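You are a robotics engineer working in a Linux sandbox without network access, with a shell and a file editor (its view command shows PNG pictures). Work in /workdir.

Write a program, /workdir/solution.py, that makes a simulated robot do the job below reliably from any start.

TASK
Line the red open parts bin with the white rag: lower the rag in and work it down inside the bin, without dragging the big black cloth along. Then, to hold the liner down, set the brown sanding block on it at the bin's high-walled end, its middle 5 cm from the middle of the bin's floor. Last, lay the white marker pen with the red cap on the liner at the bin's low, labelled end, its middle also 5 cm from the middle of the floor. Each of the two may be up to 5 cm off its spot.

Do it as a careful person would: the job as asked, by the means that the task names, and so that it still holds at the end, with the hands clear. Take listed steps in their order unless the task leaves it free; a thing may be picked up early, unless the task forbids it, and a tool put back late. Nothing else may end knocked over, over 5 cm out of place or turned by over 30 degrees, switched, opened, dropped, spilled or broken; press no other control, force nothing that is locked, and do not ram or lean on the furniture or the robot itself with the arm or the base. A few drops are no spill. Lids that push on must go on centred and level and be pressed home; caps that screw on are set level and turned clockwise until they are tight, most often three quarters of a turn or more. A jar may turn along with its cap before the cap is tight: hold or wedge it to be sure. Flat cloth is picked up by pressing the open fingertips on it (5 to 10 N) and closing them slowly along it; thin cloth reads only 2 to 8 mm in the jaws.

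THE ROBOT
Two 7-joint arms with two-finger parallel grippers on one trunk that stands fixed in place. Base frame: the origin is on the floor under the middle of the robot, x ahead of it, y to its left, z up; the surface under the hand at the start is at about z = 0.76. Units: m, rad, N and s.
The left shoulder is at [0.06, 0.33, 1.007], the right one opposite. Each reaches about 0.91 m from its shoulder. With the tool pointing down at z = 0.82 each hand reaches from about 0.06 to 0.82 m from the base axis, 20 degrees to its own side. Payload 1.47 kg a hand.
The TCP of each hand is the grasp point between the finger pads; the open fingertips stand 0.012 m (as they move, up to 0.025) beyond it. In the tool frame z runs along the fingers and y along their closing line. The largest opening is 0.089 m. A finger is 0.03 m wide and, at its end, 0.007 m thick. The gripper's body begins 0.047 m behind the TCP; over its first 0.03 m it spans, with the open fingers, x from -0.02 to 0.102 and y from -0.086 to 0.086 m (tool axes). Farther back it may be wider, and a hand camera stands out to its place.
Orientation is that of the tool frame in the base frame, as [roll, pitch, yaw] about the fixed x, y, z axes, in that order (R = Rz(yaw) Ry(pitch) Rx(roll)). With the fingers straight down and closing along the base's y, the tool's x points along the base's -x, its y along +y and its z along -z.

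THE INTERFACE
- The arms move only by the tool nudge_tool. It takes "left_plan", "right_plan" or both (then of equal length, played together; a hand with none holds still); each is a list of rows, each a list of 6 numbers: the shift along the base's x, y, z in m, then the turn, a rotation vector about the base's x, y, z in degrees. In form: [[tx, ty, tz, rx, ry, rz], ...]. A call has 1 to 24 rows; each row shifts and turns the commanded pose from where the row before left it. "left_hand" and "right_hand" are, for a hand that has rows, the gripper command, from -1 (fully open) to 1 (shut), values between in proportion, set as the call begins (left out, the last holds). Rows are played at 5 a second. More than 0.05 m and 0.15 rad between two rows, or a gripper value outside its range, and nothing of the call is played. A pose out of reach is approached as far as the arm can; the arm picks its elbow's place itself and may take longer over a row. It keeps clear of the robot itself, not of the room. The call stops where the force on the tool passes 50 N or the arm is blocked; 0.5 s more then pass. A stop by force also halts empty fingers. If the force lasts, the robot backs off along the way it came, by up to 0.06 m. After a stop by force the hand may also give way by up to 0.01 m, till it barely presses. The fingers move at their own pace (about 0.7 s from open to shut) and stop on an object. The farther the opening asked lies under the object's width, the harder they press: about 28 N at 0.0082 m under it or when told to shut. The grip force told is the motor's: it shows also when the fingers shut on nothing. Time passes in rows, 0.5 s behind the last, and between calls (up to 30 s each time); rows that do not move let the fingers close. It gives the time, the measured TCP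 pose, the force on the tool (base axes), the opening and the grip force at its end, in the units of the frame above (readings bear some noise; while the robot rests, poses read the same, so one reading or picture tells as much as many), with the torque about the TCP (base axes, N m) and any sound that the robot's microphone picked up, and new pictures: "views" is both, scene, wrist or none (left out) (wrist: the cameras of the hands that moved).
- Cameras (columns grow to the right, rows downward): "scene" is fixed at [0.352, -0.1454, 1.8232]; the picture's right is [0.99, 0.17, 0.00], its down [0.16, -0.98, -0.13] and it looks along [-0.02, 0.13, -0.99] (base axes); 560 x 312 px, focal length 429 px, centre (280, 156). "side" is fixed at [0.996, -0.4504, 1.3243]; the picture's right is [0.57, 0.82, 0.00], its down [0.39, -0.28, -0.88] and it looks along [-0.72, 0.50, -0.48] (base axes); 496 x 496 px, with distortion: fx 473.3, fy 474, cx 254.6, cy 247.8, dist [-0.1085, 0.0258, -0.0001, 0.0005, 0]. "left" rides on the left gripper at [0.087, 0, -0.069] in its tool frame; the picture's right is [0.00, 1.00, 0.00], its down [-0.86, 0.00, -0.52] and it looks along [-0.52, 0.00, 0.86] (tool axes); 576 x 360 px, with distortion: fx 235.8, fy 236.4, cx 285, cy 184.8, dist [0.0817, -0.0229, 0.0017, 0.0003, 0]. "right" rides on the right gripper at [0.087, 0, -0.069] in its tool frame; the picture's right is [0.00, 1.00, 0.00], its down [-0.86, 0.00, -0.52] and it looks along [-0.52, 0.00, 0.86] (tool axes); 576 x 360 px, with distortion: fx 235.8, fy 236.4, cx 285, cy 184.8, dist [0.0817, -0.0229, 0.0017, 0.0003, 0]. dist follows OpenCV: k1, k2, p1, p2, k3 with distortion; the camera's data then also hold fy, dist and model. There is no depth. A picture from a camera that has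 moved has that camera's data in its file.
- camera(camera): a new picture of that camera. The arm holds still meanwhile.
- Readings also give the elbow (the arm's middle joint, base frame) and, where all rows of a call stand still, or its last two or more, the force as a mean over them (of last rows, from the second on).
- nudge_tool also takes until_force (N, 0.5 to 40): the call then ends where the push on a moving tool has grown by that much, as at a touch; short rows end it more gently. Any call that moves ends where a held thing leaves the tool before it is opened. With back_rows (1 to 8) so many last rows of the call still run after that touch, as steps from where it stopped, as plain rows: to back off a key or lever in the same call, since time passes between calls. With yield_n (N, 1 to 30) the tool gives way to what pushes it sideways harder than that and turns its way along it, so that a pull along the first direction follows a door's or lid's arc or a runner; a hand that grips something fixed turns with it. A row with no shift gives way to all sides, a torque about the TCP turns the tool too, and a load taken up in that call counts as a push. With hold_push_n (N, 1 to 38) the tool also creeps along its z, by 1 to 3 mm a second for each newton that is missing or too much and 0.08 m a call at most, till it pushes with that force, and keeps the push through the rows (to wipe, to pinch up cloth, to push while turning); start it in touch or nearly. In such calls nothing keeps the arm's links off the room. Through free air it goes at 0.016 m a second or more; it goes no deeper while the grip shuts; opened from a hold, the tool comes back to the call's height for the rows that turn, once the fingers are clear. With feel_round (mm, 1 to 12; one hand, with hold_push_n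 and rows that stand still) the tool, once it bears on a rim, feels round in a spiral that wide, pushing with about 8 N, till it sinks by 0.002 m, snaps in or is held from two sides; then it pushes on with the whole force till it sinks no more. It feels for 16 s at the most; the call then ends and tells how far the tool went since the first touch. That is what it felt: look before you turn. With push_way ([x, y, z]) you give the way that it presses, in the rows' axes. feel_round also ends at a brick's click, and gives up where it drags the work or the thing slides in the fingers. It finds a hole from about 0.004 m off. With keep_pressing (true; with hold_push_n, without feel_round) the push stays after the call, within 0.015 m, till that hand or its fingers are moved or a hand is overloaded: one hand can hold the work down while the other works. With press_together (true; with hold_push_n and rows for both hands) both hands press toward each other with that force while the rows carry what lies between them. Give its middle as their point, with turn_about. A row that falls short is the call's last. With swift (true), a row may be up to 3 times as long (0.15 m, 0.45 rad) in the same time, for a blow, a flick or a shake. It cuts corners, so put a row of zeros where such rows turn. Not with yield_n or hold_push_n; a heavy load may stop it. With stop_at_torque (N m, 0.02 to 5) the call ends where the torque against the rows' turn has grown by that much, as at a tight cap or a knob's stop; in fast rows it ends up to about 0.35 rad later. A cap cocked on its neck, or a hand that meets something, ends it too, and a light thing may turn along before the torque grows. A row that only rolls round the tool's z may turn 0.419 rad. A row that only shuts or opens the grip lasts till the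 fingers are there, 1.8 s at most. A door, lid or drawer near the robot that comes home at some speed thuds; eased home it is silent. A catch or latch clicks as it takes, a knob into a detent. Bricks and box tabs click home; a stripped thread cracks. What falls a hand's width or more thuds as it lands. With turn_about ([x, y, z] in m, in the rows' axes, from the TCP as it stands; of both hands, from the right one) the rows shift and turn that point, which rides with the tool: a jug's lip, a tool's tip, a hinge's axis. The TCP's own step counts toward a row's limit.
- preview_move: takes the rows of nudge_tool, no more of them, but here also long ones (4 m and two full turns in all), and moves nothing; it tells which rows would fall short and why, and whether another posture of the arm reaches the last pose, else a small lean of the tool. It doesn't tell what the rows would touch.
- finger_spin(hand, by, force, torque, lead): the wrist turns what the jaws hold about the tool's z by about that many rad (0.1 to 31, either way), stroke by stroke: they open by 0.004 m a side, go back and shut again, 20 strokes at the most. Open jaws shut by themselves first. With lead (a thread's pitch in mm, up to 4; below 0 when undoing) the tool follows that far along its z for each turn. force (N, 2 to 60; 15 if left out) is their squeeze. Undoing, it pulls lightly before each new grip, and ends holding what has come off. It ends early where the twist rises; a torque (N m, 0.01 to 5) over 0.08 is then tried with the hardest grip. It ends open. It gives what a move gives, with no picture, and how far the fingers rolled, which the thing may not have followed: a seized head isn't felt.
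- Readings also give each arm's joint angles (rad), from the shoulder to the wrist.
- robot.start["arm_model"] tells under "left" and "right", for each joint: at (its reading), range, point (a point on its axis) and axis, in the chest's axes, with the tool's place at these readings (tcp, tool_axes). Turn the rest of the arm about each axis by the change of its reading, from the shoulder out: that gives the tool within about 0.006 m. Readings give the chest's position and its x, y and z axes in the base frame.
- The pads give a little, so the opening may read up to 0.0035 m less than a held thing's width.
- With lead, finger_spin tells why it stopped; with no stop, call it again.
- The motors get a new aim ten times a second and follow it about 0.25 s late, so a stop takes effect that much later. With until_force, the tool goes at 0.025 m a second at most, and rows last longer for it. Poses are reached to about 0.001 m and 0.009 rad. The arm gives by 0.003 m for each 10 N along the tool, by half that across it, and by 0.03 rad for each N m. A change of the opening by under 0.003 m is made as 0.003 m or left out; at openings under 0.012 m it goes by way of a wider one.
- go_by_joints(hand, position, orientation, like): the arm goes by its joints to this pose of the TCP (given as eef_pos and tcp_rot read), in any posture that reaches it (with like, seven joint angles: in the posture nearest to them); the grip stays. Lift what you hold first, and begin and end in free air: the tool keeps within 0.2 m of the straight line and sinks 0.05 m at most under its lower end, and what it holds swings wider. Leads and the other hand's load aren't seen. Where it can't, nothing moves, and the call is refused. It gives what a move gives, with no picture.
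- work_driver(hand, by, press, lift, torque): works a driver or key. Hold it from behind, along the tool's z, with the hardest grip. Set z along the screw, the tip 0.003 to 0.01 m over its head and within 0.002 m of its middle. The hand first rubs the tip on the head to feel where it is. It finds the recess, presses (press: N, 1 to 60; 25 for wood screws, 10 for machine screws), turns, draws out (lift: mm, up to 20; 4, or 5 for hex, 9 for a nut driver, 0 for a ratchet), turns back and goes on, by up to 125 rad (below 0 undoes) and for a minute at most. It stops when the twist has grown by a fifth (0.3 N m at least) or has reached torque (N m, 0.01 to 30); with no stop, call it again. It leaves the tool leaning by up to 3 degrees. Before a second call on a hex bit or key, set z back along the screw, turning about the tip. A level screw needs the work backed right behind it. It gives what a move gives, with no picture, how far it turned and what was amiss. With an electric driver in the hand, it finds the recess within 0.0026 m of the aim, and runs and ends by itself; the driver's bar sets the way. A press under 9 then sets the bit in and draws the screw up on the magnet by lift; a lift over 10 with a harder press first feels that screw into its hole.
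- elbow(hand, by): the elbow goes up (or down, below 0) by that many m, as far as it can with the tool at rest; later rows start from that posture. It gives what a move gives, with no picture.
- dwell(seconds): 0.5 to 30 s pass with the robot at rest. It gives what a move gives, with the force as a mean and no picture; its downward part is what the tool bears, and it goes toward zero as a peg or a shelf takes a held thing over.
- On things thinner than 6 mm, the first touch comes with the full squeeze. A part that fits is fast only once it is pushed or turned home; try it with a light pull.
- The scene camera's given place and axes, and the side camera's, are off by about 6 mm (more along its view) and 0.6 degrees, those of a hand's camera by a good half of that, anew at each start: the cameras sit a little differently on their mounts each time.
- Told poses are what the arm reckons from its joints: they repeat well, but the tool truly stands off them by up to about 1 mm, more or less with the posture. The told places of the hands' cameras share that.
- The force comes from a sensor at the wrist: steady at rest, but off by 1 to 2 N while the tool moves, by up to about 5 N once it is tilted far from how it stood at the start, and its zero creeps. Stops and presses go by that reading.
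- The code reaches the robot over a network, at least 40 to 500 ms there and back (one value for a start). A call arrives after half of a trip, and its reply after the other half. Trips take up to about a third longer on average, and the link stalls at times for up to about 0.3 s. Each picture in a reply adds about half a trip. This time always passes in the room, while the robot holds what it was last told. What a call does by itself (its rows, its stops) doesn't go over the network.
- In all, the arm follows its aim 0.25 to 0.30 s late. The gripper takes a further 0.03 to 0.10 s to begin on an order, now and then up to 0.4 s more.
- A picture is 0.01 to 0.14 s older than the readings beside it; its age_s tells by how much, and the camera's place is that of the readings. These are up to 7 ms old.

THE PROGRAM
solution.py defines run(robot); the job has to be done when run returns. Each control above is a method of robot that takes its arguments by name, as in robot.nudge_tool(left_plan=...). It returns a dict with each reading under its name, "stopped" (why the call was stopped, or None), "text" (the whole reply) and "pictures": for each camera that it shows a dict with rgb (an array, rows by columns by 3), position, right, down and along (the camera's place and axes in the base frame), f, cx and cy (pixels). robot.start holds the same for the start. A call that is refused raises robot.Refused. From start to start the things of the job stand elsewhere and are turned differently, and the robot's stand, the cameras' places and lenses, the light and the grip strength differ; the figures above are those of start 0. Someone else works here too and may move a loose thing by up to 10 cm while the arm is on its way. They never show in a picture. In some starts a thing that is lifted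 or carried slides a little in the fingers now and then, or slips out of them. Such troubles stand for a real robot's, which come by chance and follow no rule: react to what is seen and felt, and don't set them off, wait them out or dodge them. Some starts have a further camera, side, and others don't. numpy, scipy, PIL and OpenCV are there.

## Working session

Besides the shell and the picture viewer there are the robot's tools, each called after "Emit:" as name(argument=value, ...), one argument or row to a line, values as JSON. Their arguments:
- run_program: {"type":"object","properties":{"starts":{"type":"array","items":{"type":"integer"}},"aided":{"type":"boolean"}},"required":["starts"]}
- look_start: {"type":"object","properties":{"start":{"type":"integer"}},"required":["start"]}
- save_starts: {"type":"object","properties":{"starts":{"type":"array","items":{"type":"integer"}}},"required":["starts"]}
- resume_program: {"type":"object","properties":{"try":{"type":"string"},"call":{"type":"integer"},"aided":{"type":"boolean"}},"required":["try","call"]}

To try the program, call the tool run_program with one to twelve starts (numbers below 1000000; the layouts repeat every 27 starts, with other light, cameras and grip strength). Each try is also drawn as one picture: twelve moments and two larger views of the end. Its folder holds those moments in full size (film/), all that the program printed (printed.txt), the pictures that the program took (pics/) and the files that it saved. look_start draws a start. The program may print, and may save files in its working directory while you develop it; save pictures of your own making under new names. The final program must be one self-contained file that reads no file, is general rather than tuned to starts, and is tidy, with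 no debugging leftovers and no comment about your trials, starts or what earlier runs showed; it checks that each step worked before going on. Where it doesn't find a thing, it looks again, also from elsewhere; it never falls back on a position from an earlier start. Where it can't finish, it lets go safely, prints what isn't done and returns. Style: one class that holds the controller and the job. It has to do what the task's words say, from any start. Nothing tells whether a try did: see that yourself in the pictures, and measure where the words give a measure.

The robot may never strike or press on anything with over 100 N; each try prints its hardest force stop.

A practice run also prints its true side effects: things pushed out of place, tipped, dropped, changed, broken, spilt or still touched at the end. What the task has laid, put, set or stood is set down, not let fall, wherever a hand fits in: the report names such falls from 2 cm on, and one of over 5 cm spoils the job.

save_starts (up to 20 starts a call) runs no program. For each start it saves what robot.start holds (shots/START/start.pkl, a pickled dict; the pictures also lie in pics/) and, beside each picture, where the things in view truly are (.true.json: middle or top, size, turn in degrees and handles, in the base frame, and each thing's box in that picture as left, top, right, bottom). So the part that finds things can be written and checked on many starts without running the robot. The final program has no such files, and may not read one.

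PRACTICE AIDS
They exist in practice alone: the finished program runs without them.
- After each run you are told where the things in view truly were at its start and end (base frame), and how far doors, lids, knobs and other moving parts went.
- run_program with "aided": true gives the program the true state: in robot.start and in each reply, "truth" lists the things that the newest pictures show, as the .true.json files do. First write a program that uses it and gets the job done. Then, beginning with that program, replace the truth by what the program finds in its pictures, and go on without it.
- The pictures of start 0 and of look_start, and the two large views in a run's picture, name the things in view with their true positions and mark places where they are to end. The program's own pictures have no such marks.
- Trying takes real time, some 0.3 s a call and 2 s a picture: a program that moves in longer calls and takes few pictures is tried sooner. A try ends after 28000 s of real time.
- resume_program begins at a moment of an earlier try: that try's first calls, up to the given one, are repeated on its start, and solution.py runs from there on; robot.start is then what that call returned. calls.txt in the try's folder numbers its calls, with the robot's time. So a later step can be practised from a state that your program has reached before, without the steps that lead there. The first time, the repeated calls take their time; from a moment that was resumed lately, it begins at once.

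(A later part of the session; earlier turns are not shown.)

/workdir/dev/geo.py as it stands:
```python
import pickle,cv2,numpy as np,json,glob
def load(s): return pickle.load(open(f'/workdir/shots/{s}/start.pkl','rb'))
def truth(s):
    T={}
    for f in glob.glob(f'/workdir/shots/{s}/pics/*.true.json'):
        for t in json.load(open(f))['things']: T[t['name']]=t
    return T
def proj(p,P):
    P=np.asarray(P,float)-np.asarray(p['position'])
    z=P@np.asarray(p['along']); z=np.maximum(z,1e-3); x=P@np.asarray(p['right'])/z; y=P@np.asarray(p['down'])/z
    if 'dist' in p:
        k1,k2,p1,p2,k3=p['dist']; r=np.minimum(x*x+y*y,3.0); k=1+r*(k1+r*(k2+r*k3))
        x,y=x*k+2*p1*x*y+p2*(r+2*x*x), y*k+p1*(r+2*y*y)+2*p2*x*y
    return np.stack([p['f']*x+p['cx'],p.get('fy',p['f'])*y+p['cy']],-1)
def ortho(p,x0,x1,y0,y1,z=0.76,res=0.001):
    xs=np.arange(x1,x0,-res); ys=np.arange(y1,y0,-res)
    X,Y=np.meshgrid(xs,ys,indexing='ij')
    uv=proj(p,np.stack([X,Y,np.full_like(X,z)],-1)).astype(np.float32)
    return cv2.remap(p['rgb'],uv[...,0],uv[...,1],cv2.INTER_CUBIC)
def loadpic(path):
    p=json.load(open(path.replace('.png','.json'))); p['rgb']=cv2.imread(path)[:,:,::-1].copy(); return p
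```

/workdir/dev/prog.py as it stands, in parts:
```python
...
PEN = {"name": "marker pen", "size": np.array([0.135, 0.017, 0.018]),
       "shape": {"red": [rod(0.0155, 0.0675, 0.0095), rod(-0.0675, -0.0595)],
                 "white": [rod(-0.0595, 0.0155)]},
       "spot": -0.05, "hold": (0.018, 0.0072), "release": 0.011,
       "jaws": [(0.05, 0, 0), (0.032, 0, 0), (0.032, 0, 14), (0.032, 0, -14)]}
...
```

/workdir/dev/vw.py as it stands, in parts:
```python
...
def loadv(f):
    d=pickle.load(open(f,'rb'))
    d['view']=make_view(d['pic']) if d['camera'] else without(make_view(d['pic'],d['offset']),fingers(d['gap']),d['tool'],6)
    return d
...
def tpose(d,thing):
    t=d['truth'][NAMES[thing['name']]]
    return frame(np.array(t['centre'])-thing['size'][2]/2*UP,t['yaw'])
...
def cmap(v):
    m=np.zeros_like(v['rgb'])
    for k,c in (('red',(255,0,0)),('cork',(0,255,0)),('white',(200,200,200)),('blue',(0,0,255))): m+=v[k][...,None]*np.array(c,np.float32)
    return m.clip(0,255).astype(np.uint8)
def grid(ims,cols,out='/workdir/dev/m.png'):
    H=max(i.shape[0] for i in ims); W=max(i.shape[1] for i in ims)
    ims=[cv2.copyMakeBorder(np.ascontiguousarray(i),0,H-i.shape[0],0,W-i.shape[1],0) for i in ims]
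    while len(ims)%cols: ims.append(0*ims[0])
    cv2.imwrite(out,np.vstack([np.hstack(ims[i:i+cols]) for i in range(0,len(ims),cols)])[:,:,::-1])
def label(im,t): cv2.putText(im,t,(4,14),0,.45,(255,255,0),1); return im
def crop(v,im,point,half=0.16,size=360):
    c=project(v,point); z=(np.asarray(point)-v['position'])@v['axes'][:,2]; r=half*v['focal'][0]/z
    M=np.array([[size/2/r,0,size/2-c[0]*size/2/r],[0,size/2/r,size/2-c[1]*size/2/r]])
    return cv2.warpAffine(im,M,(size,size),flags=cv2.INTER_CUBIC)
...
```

```bash
cd /workdir; sed -n 860,1140p dev/prog.py
```

```text
        points, across = rag["points"], np.cross(UP, along)
        across = across * np.sign(np.cov(points @ across, rag["bare"])[0, 1])
        usable = (rag["depth"] > 0.014) & (np.abs((points - rag["centre"]) @ along + 0.06) < 0.012)
        if usable.any():
            self.press(points[usable][np.argmax(rag["bare"][usable])], needed * across, 4.0)

    def holds_rag(self):
        return 0.0008 < self.gap < 0.02

    def lift_rag(self, choosy):
        """One try to lift the rag by its sharpest corner.

        Gives the side (90 or -90) on which the camera then stands from the rag, or None.
        """
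        rag = self.find_rag()
        axis = bearing(rag["centre"] - rag["tip"])
        point = rag["tip"] + PINCH_DEPTH * direction(axis)
        bare = rag["bare"][np.argmin(np.linalg.norm(rag["points"] - point, axis=1))]
        if bare < 0.027 and choosy:
            self.slide_rag(rag, direction(axis), min(0.056 - bare, 0.08))
            return None
        options = []
        for side, roll in itertools.product((90, -90), (0, 6, -6)):
            tool = self.within_reach(tips_at(point, PINCH_GAP, axis + side, 0, roll))
            room = clearance(carried(tool, hand_points(PINCH_GAP)), self.obstacles(point))
            strain = max(abs(self.twist(self.laying_pose(place, side))) for place in LAYING_PATH)
            if room > 0.002:
                merit = min(room, 0.008) - 1e-3 * abs(roll) - 3e-4 * max(strain - 110, 0)
                options.append((merit, tool, side))
        plan = self.best(options)
        if plan is None:
            raise RuntimeError("there is no room to take hold of the rag")
        _, tool, side = plan
        if self.descend(tool, 4.0, 0.02, PINCH_GAP) > 0.012:
            return None
        self.grip(PINCH_GAP, hold_push_n=5.0)
        self.grip(SHUT, hold_push_n=5.0)
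        self.move(at_height(self.tool, self.tool[2, 3] + 0.015), step=0.005)
        firm = self.gap > FOLD or not choosy
        if firm and self.creep(at_height(self.tool, self.tool[2, 3] + 0.06), 2.5) and self.holds_rag():
            top = TABLE + LAYING_PATH[0][2] + finger_reach(SHUT)
            self.travel(self.above(at_height(tool, top)), step=0.02)
            if self.holds_rag():
                self.taken_at = tool
                return side
        elif self.holds_rag():
            self.creep(tool, 3.0)
        self.grip(PINCH_GAP)
        return None

    def laying_pose(self, place, side):
        heading = bearing(self.bin[:3, 1]) + side
        return self.within_reach(tips_at(carried(self.bin, place), SHUT, heading))

    def lay_rag(self, side):
        """Lays the hanging rag out in the bin, underside up."""
        for _ in range(3):
            self.travel(self.laying_pose(LAYING_PATH[0], side), step=0.03)
            self.look()
            if not self.holds_rag() or self.bin_stayed():
                break
        if self.holds_rag():
            self.move(*[self.laying_pose(place, side) for place in LAYING_PATH[1:-1]], step=0.015)
        if self.holds_rag():
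            self.creep(self.laying_pose(LAYING_PATH[-1], side), 5.0)
        self.rag_centre = at_height(self.tool, TABLE)[:3, 3]
        self.release(0.016)

    def work_rag_down(self):
        """Spreads the rag, tucks it in and presses it down. False if it isn't in the bin."""
        spreads, pressed = 2, False
        for _ in range(10):
            self.find_bin()
            floor, lined, crossing = liner_in(self.view, self.bin)
            if lined.mean() < 0.2:
                return False
            spread = 2.2 * (floor * ~lined[:, None]).mean(axis=0) * (1, 1, 0)
            if len(crossing) > 2:
                shift, spreads = -0.6 * crossing.mean(axis=0) * (1, 1, 0), 0
            elif spreads and np.linalg.norm(spread) > 0.012:
                shift, spreads = spread, spreads - 1
            elif pressed:
                return True
            else:
                for thing in (PEN, BLOCK):
                    self.press(carried(self.bin, (0, thing["spot"], FLOOR - TABLE)))
                pressed = True
                continue
            shift = np.clip(shift, (-0.02, -0.06, 0), (0.02, 0.06, 0))
            start = floor[lined][np.argmin(np.linalg.norm(floor[lined] + shift / 2, axis=1))]
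            self.press(carried(self.bin, start), self.bin[:3, :3] @ shift)
            pressed = False
        print("A part of the rag still hangs over the bin's rim.")
        return True

    def line_bin(self):
        for attempt in range(8):
            side = self.lift_rag(choosy=attempt % 4 < 3)
            if side is not None:
                self.lay_rag(side)
                if self.work_rag_down():
                    return
        raise RuntimeError("the rag won't come into the bin")

    # -- the block and the pen

    def holds(self, thing):
        return abs(self.gap - thing["size"][1]) < 0.008

    def in_fingers(self, thing, held):
        """The thing's pose in the tool frame as the last view shows it, starting from held."""
        pose = settle(self.view, thing, self.tool @ held, LENGTHWISE)
        return np.linalg.inv(self.tool) @ pose

    def grasps(self, thing, pose, hazards):
        """The clear ways to take the thing: (merit, tool pose, opening, its pose in the tool)."""
        obstacles = self.obstacles(pose[:3, 3], thing) + hazards
        (ahead, height), width = thing["hold"], thing["size"][1]
        options = []
        for end, (gap, sidestep, roll) in itertools.product((0, 180), thing["jaws"]):
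            heading = bearing(pose[:3, 0]) + end
            point = pose[:3, 3] + ahead * direction(heading) + height * UP
            aside = sidestep * direction(heading + 90) + gap / 2 * abs(direction(roll)[1]) * UP
            tool = tips_at(point + aside, width, heading, LEAN, roll)
            room = clearance(carried(tool, hand_points(gap)), obstacles)
            if room > 0.001:
                merit = min(room, 0.012) + 0.2 * gap - 0.5 * abs(sidestep) - 3e-4 * abs(roll)
                held = np.linalg.inv(tips_at(point, width, heading, LEAN)) @ pose
                options.append((merit, tool, gap, held))
        return options

    def make_room(self, thing, pose, hazards):
        """Draws the thing to the nearest place where the fingers fit round it."""
        for distance, angle in itertools.product((0.02, 0.035, 0.05, 0.07), range(0, 360, 30)):
            shift = distance * direction(angle)
            if self.in_bin(pose[:3, 3] + shift) == self.in_bin(pose[:3, 3]) and any(
                    option[0] > 0.01 + 0.2 * option[2]
                    for option in self.grasps(thing, frame(shift) @ pose, hazards)):
                self.press(pose[:3, 3] + thing["size"][2] * UP, shift, but=thing)
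                return
        raise RuntimeError(f"there is no room to take hold of the {thing['name']}")

    def topple_block(self, pose, hazards):
        """Draws the top of the block that stands on edge over to the side with more room."""
        obstacles = self.obstacles(pose[:3, 3], BLOCK) + hazards
        top = pose[:3, 3] + BLOCK_ON_EDGE["size"][2] * UP
        shift = max((0.05 * pose[:3, 1], -0.05 * pose[:3, 1]),
                    key=lambda shift: clearance(np.array([pose[:3, 3] + shift]), obstacles))
        self.press(top, shift, but=BLOCK)

    def pick(self, thing):
        """One try to lift the thing. Gives its pose in the tool frame, or None."""
        pose = self.find(thing)
        hazards = sander(self.view, pose[:3, 3])
        if self.block_on_edge:
            self.topple_block(pose, hazards)
            return None
        plan = self.best(self.grasps(thing, pose, hazards))
        if plan is None:
            self.make_room(thing, pose, hazards)
            return None
        self.travel(self.above(plan[1]), plan[2])
        self.look()
        before, pose = pose, self.sight_near(thing, pose)
        if pose is None or apart(pose, before) > 0.015:
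            return None
        same_end = [option for option in self.grasps(thing, pose, hazards)
                    if option[1][:3, 0] @ plan[1][:3, 0] > 0]
        _, tool, gap, held = max(same_end, key=lambda option: option[0], default=plan)
        if self.descend(tool, 4.0, gap=gap) > 0.008:
            return None
        self.grip(SHUT)
        if self.holds(thing):
            self.look()
            if np.linalg.norm((self.in_fingers(thing, held) - held)[:3, 3]) < 0.012:
                self.taken_at = tool
                self.rise()
                if self.holds(thing):
                    return held
        self.taken_at = None
        self.grip(gap)
        return None

    def plan_setting(self, thing, held, margin):
        """(merit, tool pose, the thing's pose) for setting the thing down by its spot.

        The gripper only fits between the walls when it stands about diagonally to them.
        """
        obstacles = self.obstacles(self.bin[:3, 3], thing)
        gripper = hand_points(self.gap + thing["release"])
        outline = strand(box(-thing["size"] / 2, thing["size"] / 2) * (1, 1, 0))
        options = []
        for turn, slant, x, back in itertools.product(
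                (0, 180), (38, 43, 48, 132, 137, 142), (-0.008, -0.004, 0, 0.004, 0.008),
                (-0.005, 0.0, 0.005, 0.01, 0.015, 0.02, 0.03)):
            y = thing["spot"] - back * np.sign(thing["spot"])
            pose = self.bin @ frame((x, y, FLOOR - TABLE), turn + slant)
            tool = pose @ np.linalg.inv(held)
            room = min(clearance(carried(tool, gripper), obstacles),
                       clearance(carried(pose, outline), obstacles) + 0.002)
            if room > 0:
                effort = 0.15 * np.hypot(x, back) + 1e-5 * abs(self.twist(tool) - self.twist(self.tool))
                options.append((min(room, margin) - effort, tool, pose))
        plan = self.best(options)
        if plan is None:
            raise RuntimeError(f"there is no room in the bin for the {thing['name']}")
        return plan

    def set_down(self, thing, held):
        """Sets the held thing down on its spot in the bin. False if it left the fingers."""
        for touches in range(5):
            margin = 0.01 + 0.004 * touches
            for looks in range(3):
                over = self.above(self.plan_setting(thing, held, margin)[1])
                self.travel(self.above(frame(0.04 * looks * UP) @ over), step=0.03)
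                if not self.holds(thing):
                    return False
                self.look()
                held = self.in_fingers(thing, held)
                self.view = without(self.view, sum(thing["shape"].values(), []), self.tool @ held, 6)
                if self.bin_stayed():
                    break
            _, tool, pose = self.plan_setting(thing, held, margin)
            height = self.descend(tool, 3.5, 0.015)
            if not self.holds(thing):
                return False
            if height < 0.02 + 0.006 * touches:
                self.poses[thing["name"]] = pose
                self.release(thing["release"])
                return True
        raise RuntimeError(f"the {thing['name']} doesn't go down into the bin")

    def off_spot(self, thing):
        """How far the thing lies from its spot in the bin, or None if it isn't seen there."""
        for distance in (0.33, 0.39):
            self.look_at(carried(self.bin, (0, thing["spot"], 0)), distance)
            self.bin_stayed()
            spot = self.bin @ frame((0, thing["spot"], 0))
            pose = self.sight_near(thing, spot)
            if pose is not None:
                return apart(pose, spot)
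        return None

    def put_in(self, thing):
        for _ in range(10):
            held = self.pick(thing)
            if held is None:
                continue
            if not self.set_down(thing, held):
                self.taken_at = None
                self.poses[thing["name"]] = at_height(self.tool @ held, TABLE)
                continue
            off = self.off_spot(thing)
            if off is None or off < 0.04:
                print(f"The {thing['name']} is set down on its spot.")
                return
        raise RuntimeError(f"the {thing['name']} won't stay on its spot")

    # -- the job

    def prepare(self):
        self.change_hands()
        self.find_bin()
        self.calibrate()

    def run(self):
        steps = [("finding the bin", self.prepare), ("lining the bin", self.line_bin),
                 ("setting the block on the liner", lambda: self.put_in(BLOCK)),
                 ("laying the pen on the liner", lambda: self.put_in(PEN))]
        try:
            while steps:
                steps[0][1]()
                steps.pop(0)
        except (RuntimeError, self.robot.Refused) as trouble:
            print(f"Stopped, as {trouble}. Not done: {', '.join(name for name, _ in steps)}.")
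        self.park()


def run(robot):
    BinLiner(robot).run()
```

```bash
cd /workdir; cat dev/harness.py; cat dev/stub.py; cat dev/vw.py; cat dev/t_rag2.py; cat dev/binpics.py
```

```text
"""dev harness: logs the program's estimates against the truth (aided runs only)"""
import sys,time,pickle,os; sys.path.insert(0,'/workdir/dev')
import prog
from prog import *
NAMES={'red bin':'red parts bin','sanding block':'sanding block','marker pen':'marker pen'}
def log(*a): print(*a,file=open('log.txt','a'))
class Spy:
    def __init__(s,r): s._r=r; s.start=r.start; s.Refused=r.Refused; s.T={t['name']:t for t in r.start.get('truth',[])}; s.fresh=set(); s.n=0; s.t=0; s.t0=time.time()
    def __getattr__(s,k):
        f=getattr(s._r,k)
        def g(**kw):
            out=f(**kw); s.n+=k!='preview_move'; s.t=out.get('time_s',s.t)
            if k=='nudge_tool':
                h='left' if 'left_plan' in kw else 'right'
                log(f"#{s.n} t={s.t:.1f}/{time.time()-s.t0:.0f} {h[0]} n={len(kw[h+'_plan'])}",*[f'{a[:5]}={b:.2f}' for a,b in kw.items() if isinstance(b,float)],np.round(out[h+'_eef_pos'],3).tolist(),'F',out[h+'_contact_force'],'gap',out[h+'_finger_gap'],'J7',round(out[h+'_joint angles'][6],1),(out['stopped'] or '')[:80].replace('stopped in','STOP').replace('the force on the tool changed','force'))
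            if out.get('truth'):
                s.fresh={t['name'] for t in out['truth']}
                for t in out['truth']:
                    o=s.T.get(t['name'])
                    if o and 'centre' in t and t['name'] in NAMES.values() and np.linalg.norm(np.subtract(o['centre'],t['centre']))>0.008: log('  truth',t['name'],o['centre'],o.get('yaw'),'->',t['centre'],t.get('yaw'),t.get('tilt'))
                    s.T[t['name']]=t
            if k=='preview_move' and 'fall short' in out['text']: log('  preview:',out['text'][:200].replace('\n',' '))
            if k=='camera': s.pic=out['pictures'][kw['camera']]
            return out
        return g
class Dev(BinLiner):
    def __init__(s,r):
        super().__init__(Spy(r)); L,R,N=prog.locate,prog.locate_rag,prog.liner_in
        def locate(view,thing,*a):
            P=L(view,thing,*a)
            log(f'  #{s.robot.n} see',thing['name']+(' EDGE' if thing is BLOCK_ON_EDGE else ''),None if P is None else f"{np.round(P[:3,3],3)} {s.err(thing,P)} {np.round(match(view,thing,P),2)} sc {score(view,thing,P):.0f}"); return P
        def locate_rag(*a):
            g=R(*a); t=s.robot.T.get('white rag')
            log(f'  #{s.robot.n} see rag',g and (np.round(g['tip'],3),np.round(g['centre'],3),round(len(g['points'])*9e-6,3),t and t['own_corners'][0])); return g
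        def liner_in(v,P):
            f,l,c=N(v,P); t=s.robot.T.get('white rag'); I=np.linalg.inv(P)
            log(f'  #{s.robot.n} liner',round(l.mean(),2),np.round(2.2*(f*~l[:,None]).mean(0)[:2],3),len(c),np.round(c.mean(0),3) if len(c) else '',t and np.round(carried(I,[t['centre']]+t['own_corners']),3).tolist(),t and t['top_z']); return f,l,c
        prog.locate,prog.locate_rag,prog.liner_in=locate,locate_rag,liner_in
    def look(s,camera=None):
        v=super().look(camera); os.makedirs('views',exist_ok=True)
        pickle.dump(dict(pic=s.robot.pic,camera=camera,tool=s.tool,gap=s.gap,offset=np.array(s.robot.pic['position'])-v['position'],bin=s.bin,truth=dict(s.robot.T),fresh=s.robot.fresh),open(f'view{s.robot.n:03d}.pkl','wb')); return v
    def err(s,thing,P):
        t=s.robot.T.get(NAMES[thing['name']])
        if t is None: return ''
        e=(carried(P,(0,0,thing['size'][2]/2))-t['centre'])*1000; dy=wrap(bearing(P[:3,0])-t['yaw'])
        if thing['name']==BLOCK['name']: dy=wrap(2*dy)/2
        return f"err {np.round(e,1)} {dy:.1f} tilt {t['tilt']}"+('' if t['name'] in s.robot.fresh else ' (stale)')
    def in_fingers(s,thing,held):
        H=super().in_fingers(thing,held)
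        log('  in_fingers',s.err(thing,s.tool@held),'->',s.err(thing,s.tool@H)); return H
    def calibrate(s): super().calibrate(); log('  calib',s.hand,np.round(s.camera_offsets[s.hand],4))
    def best(s,options):
        o=super().best(options)
        log('  best',len(options),None if o is None else f"{o[0]:.4f} {np.round(hand_angles(o[1]))} tw {s.twist(o[1]):.0f}"); return o
    def press(s,point,shift=(0,0,0),*a,**k):
        log('  press',np.round(point,3),np.round(shift,3)); return super().press(point,shift,*a,**k)
import sys; sys.path.insert(0,'/workdir/dev')
from harness import *
def run(robot): Dev(robot).run()
"""helpers for the harness's pickled views"""
import sys,pickle,glob,os; sys.path.insert(0,'/workdir/dev')
import importlib,prog
from prog import *
NAMES={'red bin':'red parts bin','sanding block':'sanding block','marker pen':'marker pen'}
def loadv(f):
    d=pickle.load(open(f,'rb'))
    d['view']=make_view(d['pic']) if d['camera'] else without(make_view(d['pic'],d['offset']),fingers(d['gap']),d['tool'],6)
    return d
def loadp(f,gap=OPEN):
    """view from a run's pics/NNN_cam.png"""
    import json
    p=json.load(open(f[:-4]+'.json')); p['rgb']=cv2.imread(f)[:,:,::-1].copy()
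    if f.endswith(('scene.png','side.png')): return make_view(p),None
    A=np.array([p['right'],p['down'],p['along']]).T
    M=np.array([[0,1,0],[-.857,0,-.515],[-.515,0,.857]]).T
    T=np.eye(4); T[:3,:3]=Rotation.from_matrix(A@M.T).as_matrix(); T[:3,3]=p['position']-T[:3,:3]@CAMERA
    return without(make_view(p),fingers(gap),T,6),T
def tpose(d,thing):
    t=d['truth'][NAMES[thing['name']]]
    return frame(np.array(t['centre'])-thing['size'][2]/2*UP,t['yaw'])
def outline(im,v,pieces,pose,col):
    m=silhouette(v,pieces,pose); c,_=cv2.findContours(m,cv2.RETR_LIST,cv2.CHAIN_APPROX_NONE); cv2.drawContours(im,c,-1,col,1)
def cmap(v):
    m=np.zeros_like(v['rgb'])
    for k,c in (('red',(255,0,0)),('cork',(0,255,0)),('white',(200,200,200)),('blue',(0,0,255))): m+=v[k][...,None]*np.array(c,np.float32)
    return m.clip(0,255).astype(np.uint8)
def grid(ims,cols,out='/workdir/dev/m.png'):
    H=max(i.shape[0] for i in ims); W=max(i.shape[1] for i in ims)
    ims=[cv2.copyMakeBorder(np.ascontiguousarray(i),0,H-i.shape[0],0,W-i.shape[1],0) for i in ims]
    while len(ims)%cols: ims.append(0*ims[0])
    cv2.imwrite(out,np.vstack([np.hstack(ims[i:i+cols]) for i in range(0,len(ims),cols)])[:,:,::-1])
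def label(im,t): cv2.putText(im,t,(4,14),0,.45,(255,255,0),1); return im
def crop(v,im,point,half=0.16,size=360):
    c=project(v,point); z=(np.asarray(point)-v['position'])@v['axes'][:,2]; r=half*v['focal'][0]/z
    M=np.array([[size/2/r,0,size/2-c[0]*size/2/r],[0,size/2/r,size/2-c[1]*size/2/r]])
    return cv2.warpAffine(im,M,(size,size),flags=cv2.INTER_CUBIC)
if __name__=='__main__':
    cols=int(sys.argv[1]); ims=[]
    for f in sys.argv[2:]:
        d=loadv(f); v=d['view']; P=tpose(d,BIN)[:3,3]+0.05*UP
        a=label(crop(v,v['rgb'].clip(0,255).astype(np.uint8),P,.19),f[5:]); b=crop(v,cmap(v),P,.19)
        ims.append(np.vstack([a,b]))
    grid(ims,cols)
import sys; sys.path.insert(0,'/workdir/dev')
from vw import *
import json,collections
C=collections.Counter(); tips=[]
def test(f,v,t,cam):
    g=locate_rag(v,np.array((.5,0,TABLE)),.6); c=t['centre']
    vis=sample(v,v['seen'],np.array([c]+t['own_corners'])).mean()
    if g is None:
        C[cam,'none',vis>.5]+=1
        if vis>.7: print('MISS',f,vis)
    elif np.linalg.norm((g['centre']-c)[:2])<.13:
        C[cam,'ok',g['whole']]+=1
        if g['whole'] and cam=='wrist' and np.linalg.norm((v['position']-c)[:2])<.2:
            e=(g['corners'][0]-t['own_corners'][0])[:2]; tips.append(e)
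            if np.linalg.norm(e)>.015: print('TIP',f,np.round(e,3))
    else:
        C[cam,'false',g['whole']]+=1
        if g['whole'] or vis>.3: print('FALSE',f,np.round(g['centre'],2),g['whole'],len(g['points'])*9e-6,vis)
for f in sorted(glob.glob('/workdir/shots/*/pics/*.png')):
    s=int(f.split('/')[3]); v,T=loadp(f)
    for g in glob.glob(f'/workdir/shots/{s}/pics/*.true.json'):
        d=json.load(open(g)); d=d if isinstance(d,list) else d.get('things',d)
        for t in d:
            if t['name']=='white rag': r=t
    test(f[9:],v,r,'wrist' if T is not None else f[-9:-4])
for f in sorted(sum([glob.glob(f'/workdir/runs/{g}/view*.pkl') for g in sys.argv[1:]],[])):
    d=loadv(f); t=d['truth']['white rag']; c=t['centre']
    if c[0]<.62 or c[2]>.8: continue
    test(f[9:],d['view'],t,d['camera'] or 'wrist')
for k in sorted(C,key=str): print(k,C[k])
print(len(tips),np.mean(tips,0),np.std(tips,0))
"""crops round the bin of all wrist pictures that show it from above: RUNDIR x y"""
import sys; sys.path.insert(0,'/workdir/dev')
from vw import *
ims=[]
for a in sys.argv[1:]:
    run,x,y=a.split(','); P=np.array([float(x),float(y),TABLE+.05])
    for f in sorted(glob.glob(f'runs/{run}/pics/*[tf]t.png')+glob.glob(f'runs/{run}/pics/*right.png'))[3:]:
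        v,T=loadp(f); c=project(v,P)
        if np.linalg.norm(v['position'][:2]-P[:2])<.16 and v['position'][2]>1.07 and int(os.path.basename(f)[:3])>30:
            ims.append(label(crop(v,v['rgb'].clip(0,255).astype(np.uint8),P,.17,280),run[4:]+' '+os.path.basename(f)[:5]))
grid(ims,6)
```

```bash
cd /workdir; sed -n '/^#66 /,/^#150 /p' runs/025_start105/log.txt | cut -c1-190 | head -170
```

```text
#66 t=187.0/1602 r n=24 until=3.50 [0.315, 0.143, 0.803] F [-0.1, -0.1, -0.3] gap 0.062 J7 -0.8 
  truth sanding block [0.315, 0.128, 0.968] -89.0 -> [0.315, 0.128, 0.791] -89.0 0
#67 t=188.8/1628 r n=3 until=3.50 [0.315, 0.144, 0.793] F [-0.1, -0.2, 0.6] gap 0.062 J7 -0.8 STOP row 3 (right hand): force by as much as was a
  truth sanding block [0.315, 0.128, 0.791] -89.0 -> [0.315, 0.128, 0.781] -89.0 0
#68 t=190.3/1650 r n=2 right=-0.55 [0.315, 0.143, 0.793] F [0.2, 0.0, 0.0] gap 0.0688 J7 -0.8 
#69 t=193.0/1682 r n=9 [0.314, 0.143, 0.95] F [0.2, 0.3, 0.0] gap 0.0688 J7 -0.7 
#70 t=195.1/1685 r n=4 right=-1.00 [0.306, 0.066, 0.995] F [0.2, 0.1, -0.2] gap 0.0887 J7 -0.9 
  #71 see red bin [0.342 0.095 0.76 ] err [ 0.5 -0.3 -0.5] 0.1 tilt 0 [0.98 0.98 0.07] sc 22705
  #71 see sanding block [0.316 0.127 0.767] err [-0.2 -0.9 -1. ] 0.0 tilt 2 [1.   0.93 0.  ] sc 4200
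  #71 see sanding block EDGE None
  #72 see marker pen None
  #72 see marker pen None
  #73 see marker pen [0.22  0.328 0.76 ] err [-13.2  12.2   0. ] -1.4 tilt 0 [1.  0.7 0. ] sc 128
#74 t=204.9/1704 r n=16 right=-1.00 [0.32, -0.52, 1.121] F [0.1, -0.1, 0.0] gap 0.0887 J7 -0.5 
#75 t=210.3/1714 l n=21 left_=-1.00 [0.384, 0.145, 1.025] F [-0.4, -0.1, 0.1] gap 0.0887 J7 -1.8 
  #76 see red bin [0.342 0.093 0.76 ] err [ 0.6 -1.7 -0.5] -0.5 tilt 0 [1.   1.   0.21] sc 19110
#77 t=217.8/1733 l n=24 left_=-1.00 [0.302, 0.049, 1.025] F [-0.4, -0.2, -0.2] gap 0.0887 J7 1.6 
#78 t=219.1/1737 l n=2 left_=-1.00 [0.299, 0.045, 1.024] F [-0.4, -0.1, -0.5] gap 0.0887 J7 1.8 
  #79 see red bin [0.338 0.1   0.76 ] err [-3.3  5.2 -0.5] 0.1 tilt 0 [1.  1.  0.2] sc 19711
  #80 see red bin [0.339 0.097 0.76 ] err [-1.7  1.7 -0.5] 0.1 tilt 0 [1.  1.  0.2] sc 19705
  calib left [ 0.0013 -0.0037  0.0005]
#81 t=224.0/1750 l n=9 left_=-1.00 [0.231, 0.265, 1.016] F [-0.9, -0.3, 0.0] gap 0.0887 J7 2.0 
  #82 see red bin [0.342 0.096 0.76 ] err [ 0.8  1.  -0.5] 2.5 tilt 0 [0.57 0.99 0.1 ] sc 7544
  #82 see marker pen [0.244 0.404 0.76 ] err [10.6 88.5  0. ] -177.1 tilt 0 [1.   0.64 0.02] sc 1169
#83 t=228.1/1762 l n=7 left_=-1.00 [0.296, 0.365, 1.016] F [-0.5, -0.1, -0.3] gap 0.0887 J7 2.4 
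  #84 see red bin None
  #84 see marker pen [0.245 0.404 0.76 ] err [12.4 87.5  0. ] -178.9 tilt 0 [1.   0.74 0.03] sc 1067
  best 8 0.0220 [-98.  20.   0.] tw -117
#85 t=235.5/1777 l n=24 left_=-0.12 [0.259, 0.383, 0.969] F [-0.8, -0.6, -0.2] gap 0.0499 J7 -0.1 
#86 t=238.8/1781 l n=12 left_=-0.12 [0.243, 0.393, 0.949] F [-0.5, -0.6, 0.1] gap 0.0499 J7 -1.2 
  #87 see marker pen [0.233 0.318 0.76 ] err [-0.5  1.8  0. ] -0.7 tilt 0 [1.   0.82 0.01] sc 1659
#88 t=241.8/1787 l n=4 left_=-1.00 [0.266, 0.373, 1.016] F [-0.6, -0.4, -0.5] gap 0.0887 J7 -1.4 
  #89 see red bin None
  #89 see marker pen [0.234 0.319 0.76 ] err [0.9 2.6 0. ] -0.6 tilt 0 [1.   0.82 0.01] sc 1065
  best 8 0.0220 [80. 20.  0.] tw 81
#90 t=249.0/1800 l n=24 left_=-0.12 [0.242, 0.337, 0.963] F [-0.4, -0.3, 0.1] gap 0.0499 J7 0.9 
#91 t=251.3/1802 l n=7 left_=-0.12 [0.236, 0.328, 0.949] F [-1.0, -0.2, -0.1] gap 0.0499 J7 1.4 
  #92 see marker pen [0.244 0.405 0.76 ] err [11.1 88.7  0. ] -178.0 tilt 0 [1.   0.68 0.03] sc 1645
#93 t=254.2/1808 l n=4 left_=-1.00 [0.259, 0.342, 1.016] F [-0.2, -0.7, -0.4] gap 0.0887 J7 1.7 
  #94 see red bin [0.341 0.092 0.76 ] err [ 0.3 -2.6 -0.5] 0.1 tilt 0 [0.56 1.   0.03] sc 7350
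  #94 see marker pen [0.246 0.403 0.76 ] err [12.9 86.5  0. ] 179.9 tilt 0 [1.   0.73 0.03] sc 1050
  best 8 0.0220 [-99.  20.   0.] tw -118
#95 t=261.5/1820 l n=24 left_=-0.12 [0.246, 0.382, 0.963] F [-1.0, -0.4, -0.1] gap 0.0499 J7 -0.7 
#96 t=263.9/1826 l n=7 left_=-0.12 [0.244, 0.392, 0.95] F [-0.2, -0.1, 0.0] gap 0.0499 J7 -1.2 
  #97 see marker pen [0.232 0.318 0.76 ] err [-0.6  2.4  0. ] 0.2 tilt 0 [1.   0.81 0.01] sc 1676
#98 t=266.7/1832 l n=4 left_=-1.00 [0.266, 0.374, 1.015] F [-0.5, -0.5, 0.0] gap 0.0887 J7 -1.4 
  #99 see red bin None
  #99 see marker pen [0.234 0.319 0.76 ] err [1.  2.8 0. ] -0.5 tilt 0 [1.   0.82 0.01] sc 1016
  best 8 0.0220 [81. 20.  0.] tw 81
#100 t=274.1/1851 l n=24 left_=-0.12 [0.242, 0.337, 0.963] F [-0.1, -0.3, -0.1] gap 0.0499 J7 0.8 
#101 t=276.5/1854 l n=7 left_=-0.12 [0.236, 0.329, 0.949] F [-0.9, 0.0, -0.3] gap 0.0499 J7 1.4 
  #102 see marker pen [0.245 0.405 0.76 ] err [11.7 88.9  0. ] -178.6 tilt 0 [1.   0.68 0.03] sc 1621
#103 t=279.3/1861 l n=4 left_=-1.00 [0.259, 0.342, 1.015] F [-0.3, -1.0, 0.0] gap 0.0887 J7 1.6 
  #104 see red bin [0.341 0.093 0.76 ] err [-0.1 -2.3 -0.5] -0.2 tilt 0 [0.58 0.99 0.02] sc 7445
  #104 see marker pen [0.245 0.404 0.76 ] err [12.5 88.   0. ] 179.6 tilt 0 [1.   0.71 0.03] sc 1018
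  best 8 0.0220 [-99.  20.   0.] tw -119
#105 t=286.6/1874 l n=24 left_=-0.12 [0.247, 0.384, 0.963] F [0.0, -0.6, -0.1] gap 0.0499 J7 -0.8 
#106 t=288.9/1880 l n=7 left_=-0.12 [0.244, 0.396, 0.949] F [-0.4, -0.5, 0.1] gap 0.0499 J7 -1.3 
  #107 see marker pen [0.233 0.318 0.76 ] err [-0.5  2.3  0. ] -0.4 tilt 0 [1.   0.81 0.01] sc 1646
#108 t=292.1/1887 l n=5 left_=-1.00 [0.268, 0.373, 1.016] F [-0.5, -0.5, -0.6] gap 0.0887 J7 -1.5 
  #109 see red bin None
  #109 see marker pen [0.233 0.317 0.76 ] err [0.2 1.3 0. ] 0.1 tilt 0 [1.   0.83 0.02] sc 1034
  best 8 0.0220 [81. 20.  0.] tw 82
#110 t=299.2/1901 l n=24 left_=-0.12 [0.241, 0.337, 0.962] F [-0.1, -0.4, 0.0] gap 0.0499 J7 0.8 
#111 t=301.6/1905 l n=7 left_=-0.12 [0.235, 0.328, 0.949] F [-0.5, -0.5, -0.3] gap 0.0499 J7 1.4 
  #112 see marker pen [0.247 0.404 0.76 ] err [13.7 88.2  0. ] 179.3 tilt 0 [1.   0.68 0.03] sc 1632
#113 t=304.6/1910 l n=4 left_=-1.00 [0.262, 0.342, 1.015] F [-0.1, -0.2, -0.4] gap 0.0887 J7 1.6 
  #114 see red bin [0.341 0.093 0.76 ] err [-0.1 -2.3 -0.5] 0.1 tilt 0 [0.58 1.   0.04] sc 7535
  #114 see marker pen [0.243 0.402 0.76 ] err [10.1 86.4  0. ] -177.1 tilt 0 [1.   0.73 0.02] sc 1064
  best 8 0.0220 [-96.  20.   0.] tw -115
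#115 t=312.0/1923 l n=24 left_=-0.12 [0.243, 0.389, 0.953] F [-0.2, -0.1, -0.2] gap 0.0499 J7 -1.2 
#116 t=313.3/1925 l n=2 left_=-0.12 [0.242, 0.391, 0.951] F [-0.2, -0.6, -0.5] gap 0.0499 J7 -1.3 
  #117 see marker pen [0.232 0.318 0.76 ] err [-1.1  2.5  0. ] -1.0 tilt 0 [1.   0.8  0.01] sc 1572
#118 t=316.4/1931 l n=4 left_=-1.00 [0.263, 0.375, 1.016] F [-0.1, -0.7, -0.5] gap 0.0887 J7 -1.5 
  #119 see red bin None
  #119 see marker pen [0.233 0.319 0.76 ] err [0.5 2.8 0. ] -0.8 tilt 0 [1.   0.82 0.01] sc 1042
  best 8 0.0220 [80. 20.  0.] tw 81
#120 t=323.7/1950 l n=24 left_=-0.12 [0.236, 0.33, 0.952] F [-0.3, -0.7, -0.5] gap 0.0499 J7 1.2 
#121 t=325.0/1953 l n=2 left_=-0.12 [0.236, 0.328, 0.95] F [-0.3, -0.4, -0.4] gap 0.0499 J7 1.3 
  #122 see marker pen [0.244 0.405 0.76 ] err [10.9 88.8  0. ] -177.4 tilt 0 [1.   0.68 0.03] sc 1618
#123 t=327.9/1961 l n=4 left_=-1.00 [0.258, 0.342, 1.015] F [0.1, -0.4, -0.4] gap 0.0887 J7 1.5 
  #124 see red bin [0.341 0.093 0.76 ] err [ 0.2 -2.5 -0.5] -0.2 tilt 0 [0.56 0.99 0.03] sc 7377
  #124 see marker pen [0.231 0.315 0.76 ] err [-2.3 -0.7  0. ] -0.3 tilt 0 [1.   0.81 0.  ] sc 832
#125 t=331.4/1968 l n=4 left_=-1.00 [0.236, 0.25, 1.016] F [0.0, -0.4, 0.0] gap 0.0887 J7 1.6 
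  #126 see red bin [0.341 0.095 0.76 ] err [ 0.   0.4 -0.5] 1.6 tilt 0 [0.58 0.99 0.13] sc 8113
  #126 see marker pen [0.243 0.404 0.76 ] err [ 9.7 88.5  0. ] -176.2 tilt 0 [1.   0.65 0.02] sc 1198
#127 t=335.4/1977 l n=7 left_=-1.00 [0.294, 0.364, 1.016] F [-0.1, -0.9, -0.2] gap 0.0887 J7 2.0 
  #128 see red bin None
  #128 see marker pen [0.246 0.405 0.76 ] err [13.1 88.6  0. ] -179.5 tilt 0 [1.   0.72 0.04] sc 1065
  best 8 0.0220 [-98.  20.   0.] tw -118
#129 t=342.8/1990 l n=24 left_=-0.12 [0.26, 0.385, 0.97] F [0.1, -0.5, -0.1] gap 0.0499 J7 -0.5 
#130 t=346.2/1998 l n=12 left_=-0.12 [0.244, 0.395, 0.95] F [-0.5, 0.0, -0.5] gap 0.0499 J7 -1.5 
  #131 see marker pen [0.233 0.318 0.76 ] err [-0.4  2.   0. ] 0.2 tilt 0 [1.   0.81 0.01] sc 1605
#132 t=349.3/2004 l n=5 left_=-1.00 [0.267, 0.373, 1.015] F [0.1, -0.8, -0.2] gap 0.0887 J7 -1.7 
  #133 see red bin None
  #133 see marker pen [0.233 0.318 0.76 ] err [0.4 2.  0. ] -0.7 tilt 0 [1.   0.83 0.01] sc 999
  best 8 0.0220 [80. 20.  0.] tw 81
#134 t=356.6/2015 l n=24 left_=-0.12 [0.241, 0.337, 0.962] F [0.2, -0.4, 0.2] gap 0.0499 J7 0.6 
#135 t=359.0/2018 l n=7 left_=-0.12 [0.234, 0.328, 0.949] F [-0.1, -0.7, -0.2] gap 0.0499 J7 1.1 
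  #136 see marker pen [0.231 0.315 0.76 ] err [-2.1 -1.5  0. ] -0.8 tilt 0 [1.   0.81 0.  ] sc 1356
#137 t=361.1/2021 l n=2 left_=-0.12 [0.233, 0.324, 0.95] F [-0.2, -0.5, -0.4] gap 0.0499 J7 1.1 
#138 t=369.1/2035 l n=22 until=4.00 [0.232, 0.324, 0.789] F [0.3, -0.7, 0.2] gap 0.0499 J7 2.5 
#139 t=370.8/2038 l n=2 left_=1.00 [0.232, 0.324, 0.79] F [-0.2, -1.0, 1.0] gap 0.0192 J7 2.5 
  in_fingers err [-2.6 -1.7 -0.9] -4.5 tilt 2 -> err [-2.7 -2.2 -0.8] -4.5 tilt 2
#141 t=374.5/2047 l n=11 [0.232, 0.324, 0.98] F [-0.1, -0.4, -0.2] gap 0.0192 J7 2.4 
  truth marker pen [0.233, 0.316, 0.769] 85.0 -> [0.233, 0.317, 0.959] 85.0 2
  best 64 0.0047 [-82.  20.   0.] tw -41
#142 t=380.9/2064 l n=24 [0.37, 0.058, 0.979] F [-0.2, -0.8, -0.5] gap 0.0192 J7 0.2 
  truth marker pen [0.233, 0.317, 0.959] 85.0 -> [0.365, 0.064, 0.958] -71.0 1
#143 t=382.3/2068 l n=2 [0.375, 0.046, 0.98] F [-0.7, -0.5, -0.5] gap 0.0192 J7 0.0 
  truth marker pen [0.365, 0.064, 0.958] -71.0 -> [0.372, 0.052, 0.959] -78.0 1
  in_fingers err [ 2.   2.5 -0.7] -4.6 tilt 1 -> err [ 2.3  0.1 -0.7] -4.6 tilt 1
  #144 see red bin [0.342 0.094 0.76 ] err [ 1.  -0.7 -0.5] -0.2 tilt 0 [0.58 0.98 0.08] sc 7496
  best 58 0.0043 [-84.  20.  -0.] tw -42
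#145 t=385.5/2077 l n=2 [0.374, 0.049, 0.98] F [-0.1, -1.0, -0.5] gap 0.0192 J7 0.0 
#146 t=393.4/2100 l n=24 until=3.50 [0.374, 0.048, 0.804] F [0.0, -0.6, -0.3] gap 0.0192 J7 0.1 
  truth marker pen [0.371, 0.055, 0.959] -80.0 -> [0.371, 0.054, 0.784] -80.0 2
#147 t=395.1/2114 l n=3 until=3.50 [0.375, 0.048, 0.794] F [0.1, -0.5, 1.4] gap 0.0192 J7 0.1 STOP row 3 (left hand): force by as much as was as
  truth marker pen [0.371, 0.054, 0.784] -80.0 -> [0.371, 0.054, 0.774] -80.0 2
#148 t=396.6/2129 l n=2 left_=0.32 [0.374, 0.048, 0.794] F [0.1, -0.4, 0.0] gap 0.0301 J7 0.1 
#149 t=399.3/2139 l n=9 [0.374, 0.048, 0.95] F [0.0, -0.1, -0.2] gap 0.0301 J7 0.0 
#150 t=401.4/2142 l n=4 left_=-1.00 [0.371, 0.124, 0.994] F [-0.1, -0.3, -0.4] gap 0.0883 J7 -0.1 
```

```bash
cd /workdir; cat > dev/t_pen105.py <<'E'
import sys; sys.path.insert(0,'/workdir/dev')
from vw import *
ims=[]
for n in (82,84,87,92):
    d=loadv(f'runs/025_start105/view{n:03d}.pkl'); v=d['view']; P=tpose(d,PEN)[:3,3]
    a=label(crop(v,v['rgb'].clip(0,255).astype(np.uint8),P,.19),str(n)); b=crop(v,cmap(v),P,.19)
    ims.append(np.vstack([a,b]))
grid(ims,4)
E
python3 dev/t_pen105.py; cat dev/t_in.py; cat dev/t_start.py
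```

```text
# finder for block / pen inside the bin on pickled views
import sys; sys.path.insert(0,'/workdir/dev')
from vw import *
for f in sorted(sum([glob.glob(p) for p in sys.argv[1:]],[])):
    d=loadv(f); v=d['view']; B=d['bin']
    if B is None or d['gap']<.08 or match(v,BIN,B)[0]<.6: continue
    w=by_the_bin(v,B,True); out=''
    for th in (BLOCK,PEN):
        T=tpose(d,th); inside=(np.abs(carried(np.linalg.inv(B),T[:3,3])[:2])<(.075,.117)).all()
        P=max([settle(w,th,p,ON_LEVEL) for p in likely_poses(w,th,(*B[:2,3],FLOOR),.15)],key=lambda x:x[0])[1]
        m=match(w,th,P); ok=m[0]>.6 and m[1]>.6 and m[2]<.35
        if inside or ok or m[1]>.45: out+=f" | {th['name'][:4]} in={inside} ok={ok} err {apart(P,T)*1000:.0f} {wrap(bearing(P[:3,0])-bearing(T[:3,0])):.0f} {np.round(m,2)}"
    if out: print(f[5:],d['camera'] or 'hand',out)
import sys,time; sys.path.insert(0,'/workdir/dev')
from geo import load,truth
from prog import *
def tool(d,h): 
    T=np.eye(4); T[:3,:3]=Rotation.from_euler('xyz',d[h+'_tcp_rot']).as_matrix(); T[:3,3]=d[h+'_eef_pos']; return T
for s in eval(sys.argv[1]):
    d=load(s); T=truth(s); out=f'{s:2d} '
    for cam,name,shape,mid in (('right','red parts bin',BIN,(0.4,0)),('right','sanding block',BLOCK,(0.45,-0.25)),('left','marker pen',PEN,(0.35,0.2))):
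        t0=time.time(); v=make_view(d['pictures'][cam],tool(d,cam),d[cam+'_finger_gap'])
        P,q=locate(v,shape,mid,0.4); t=T[name]
        e=(P[:2,3]-t['centre'][:2])*1000; dy=wrap(bearing(P[:3,0])-t['yaw'])
        if shape is BLOCK: dy=wrap(2*dy)/2
        out+=f'| {e[0]:6.1f} {e[1]:6.1f} {dy:6.1f} q={np.round(q,2)} {time.time()-t0:.1f}s'
    print(out,flush=True)
```

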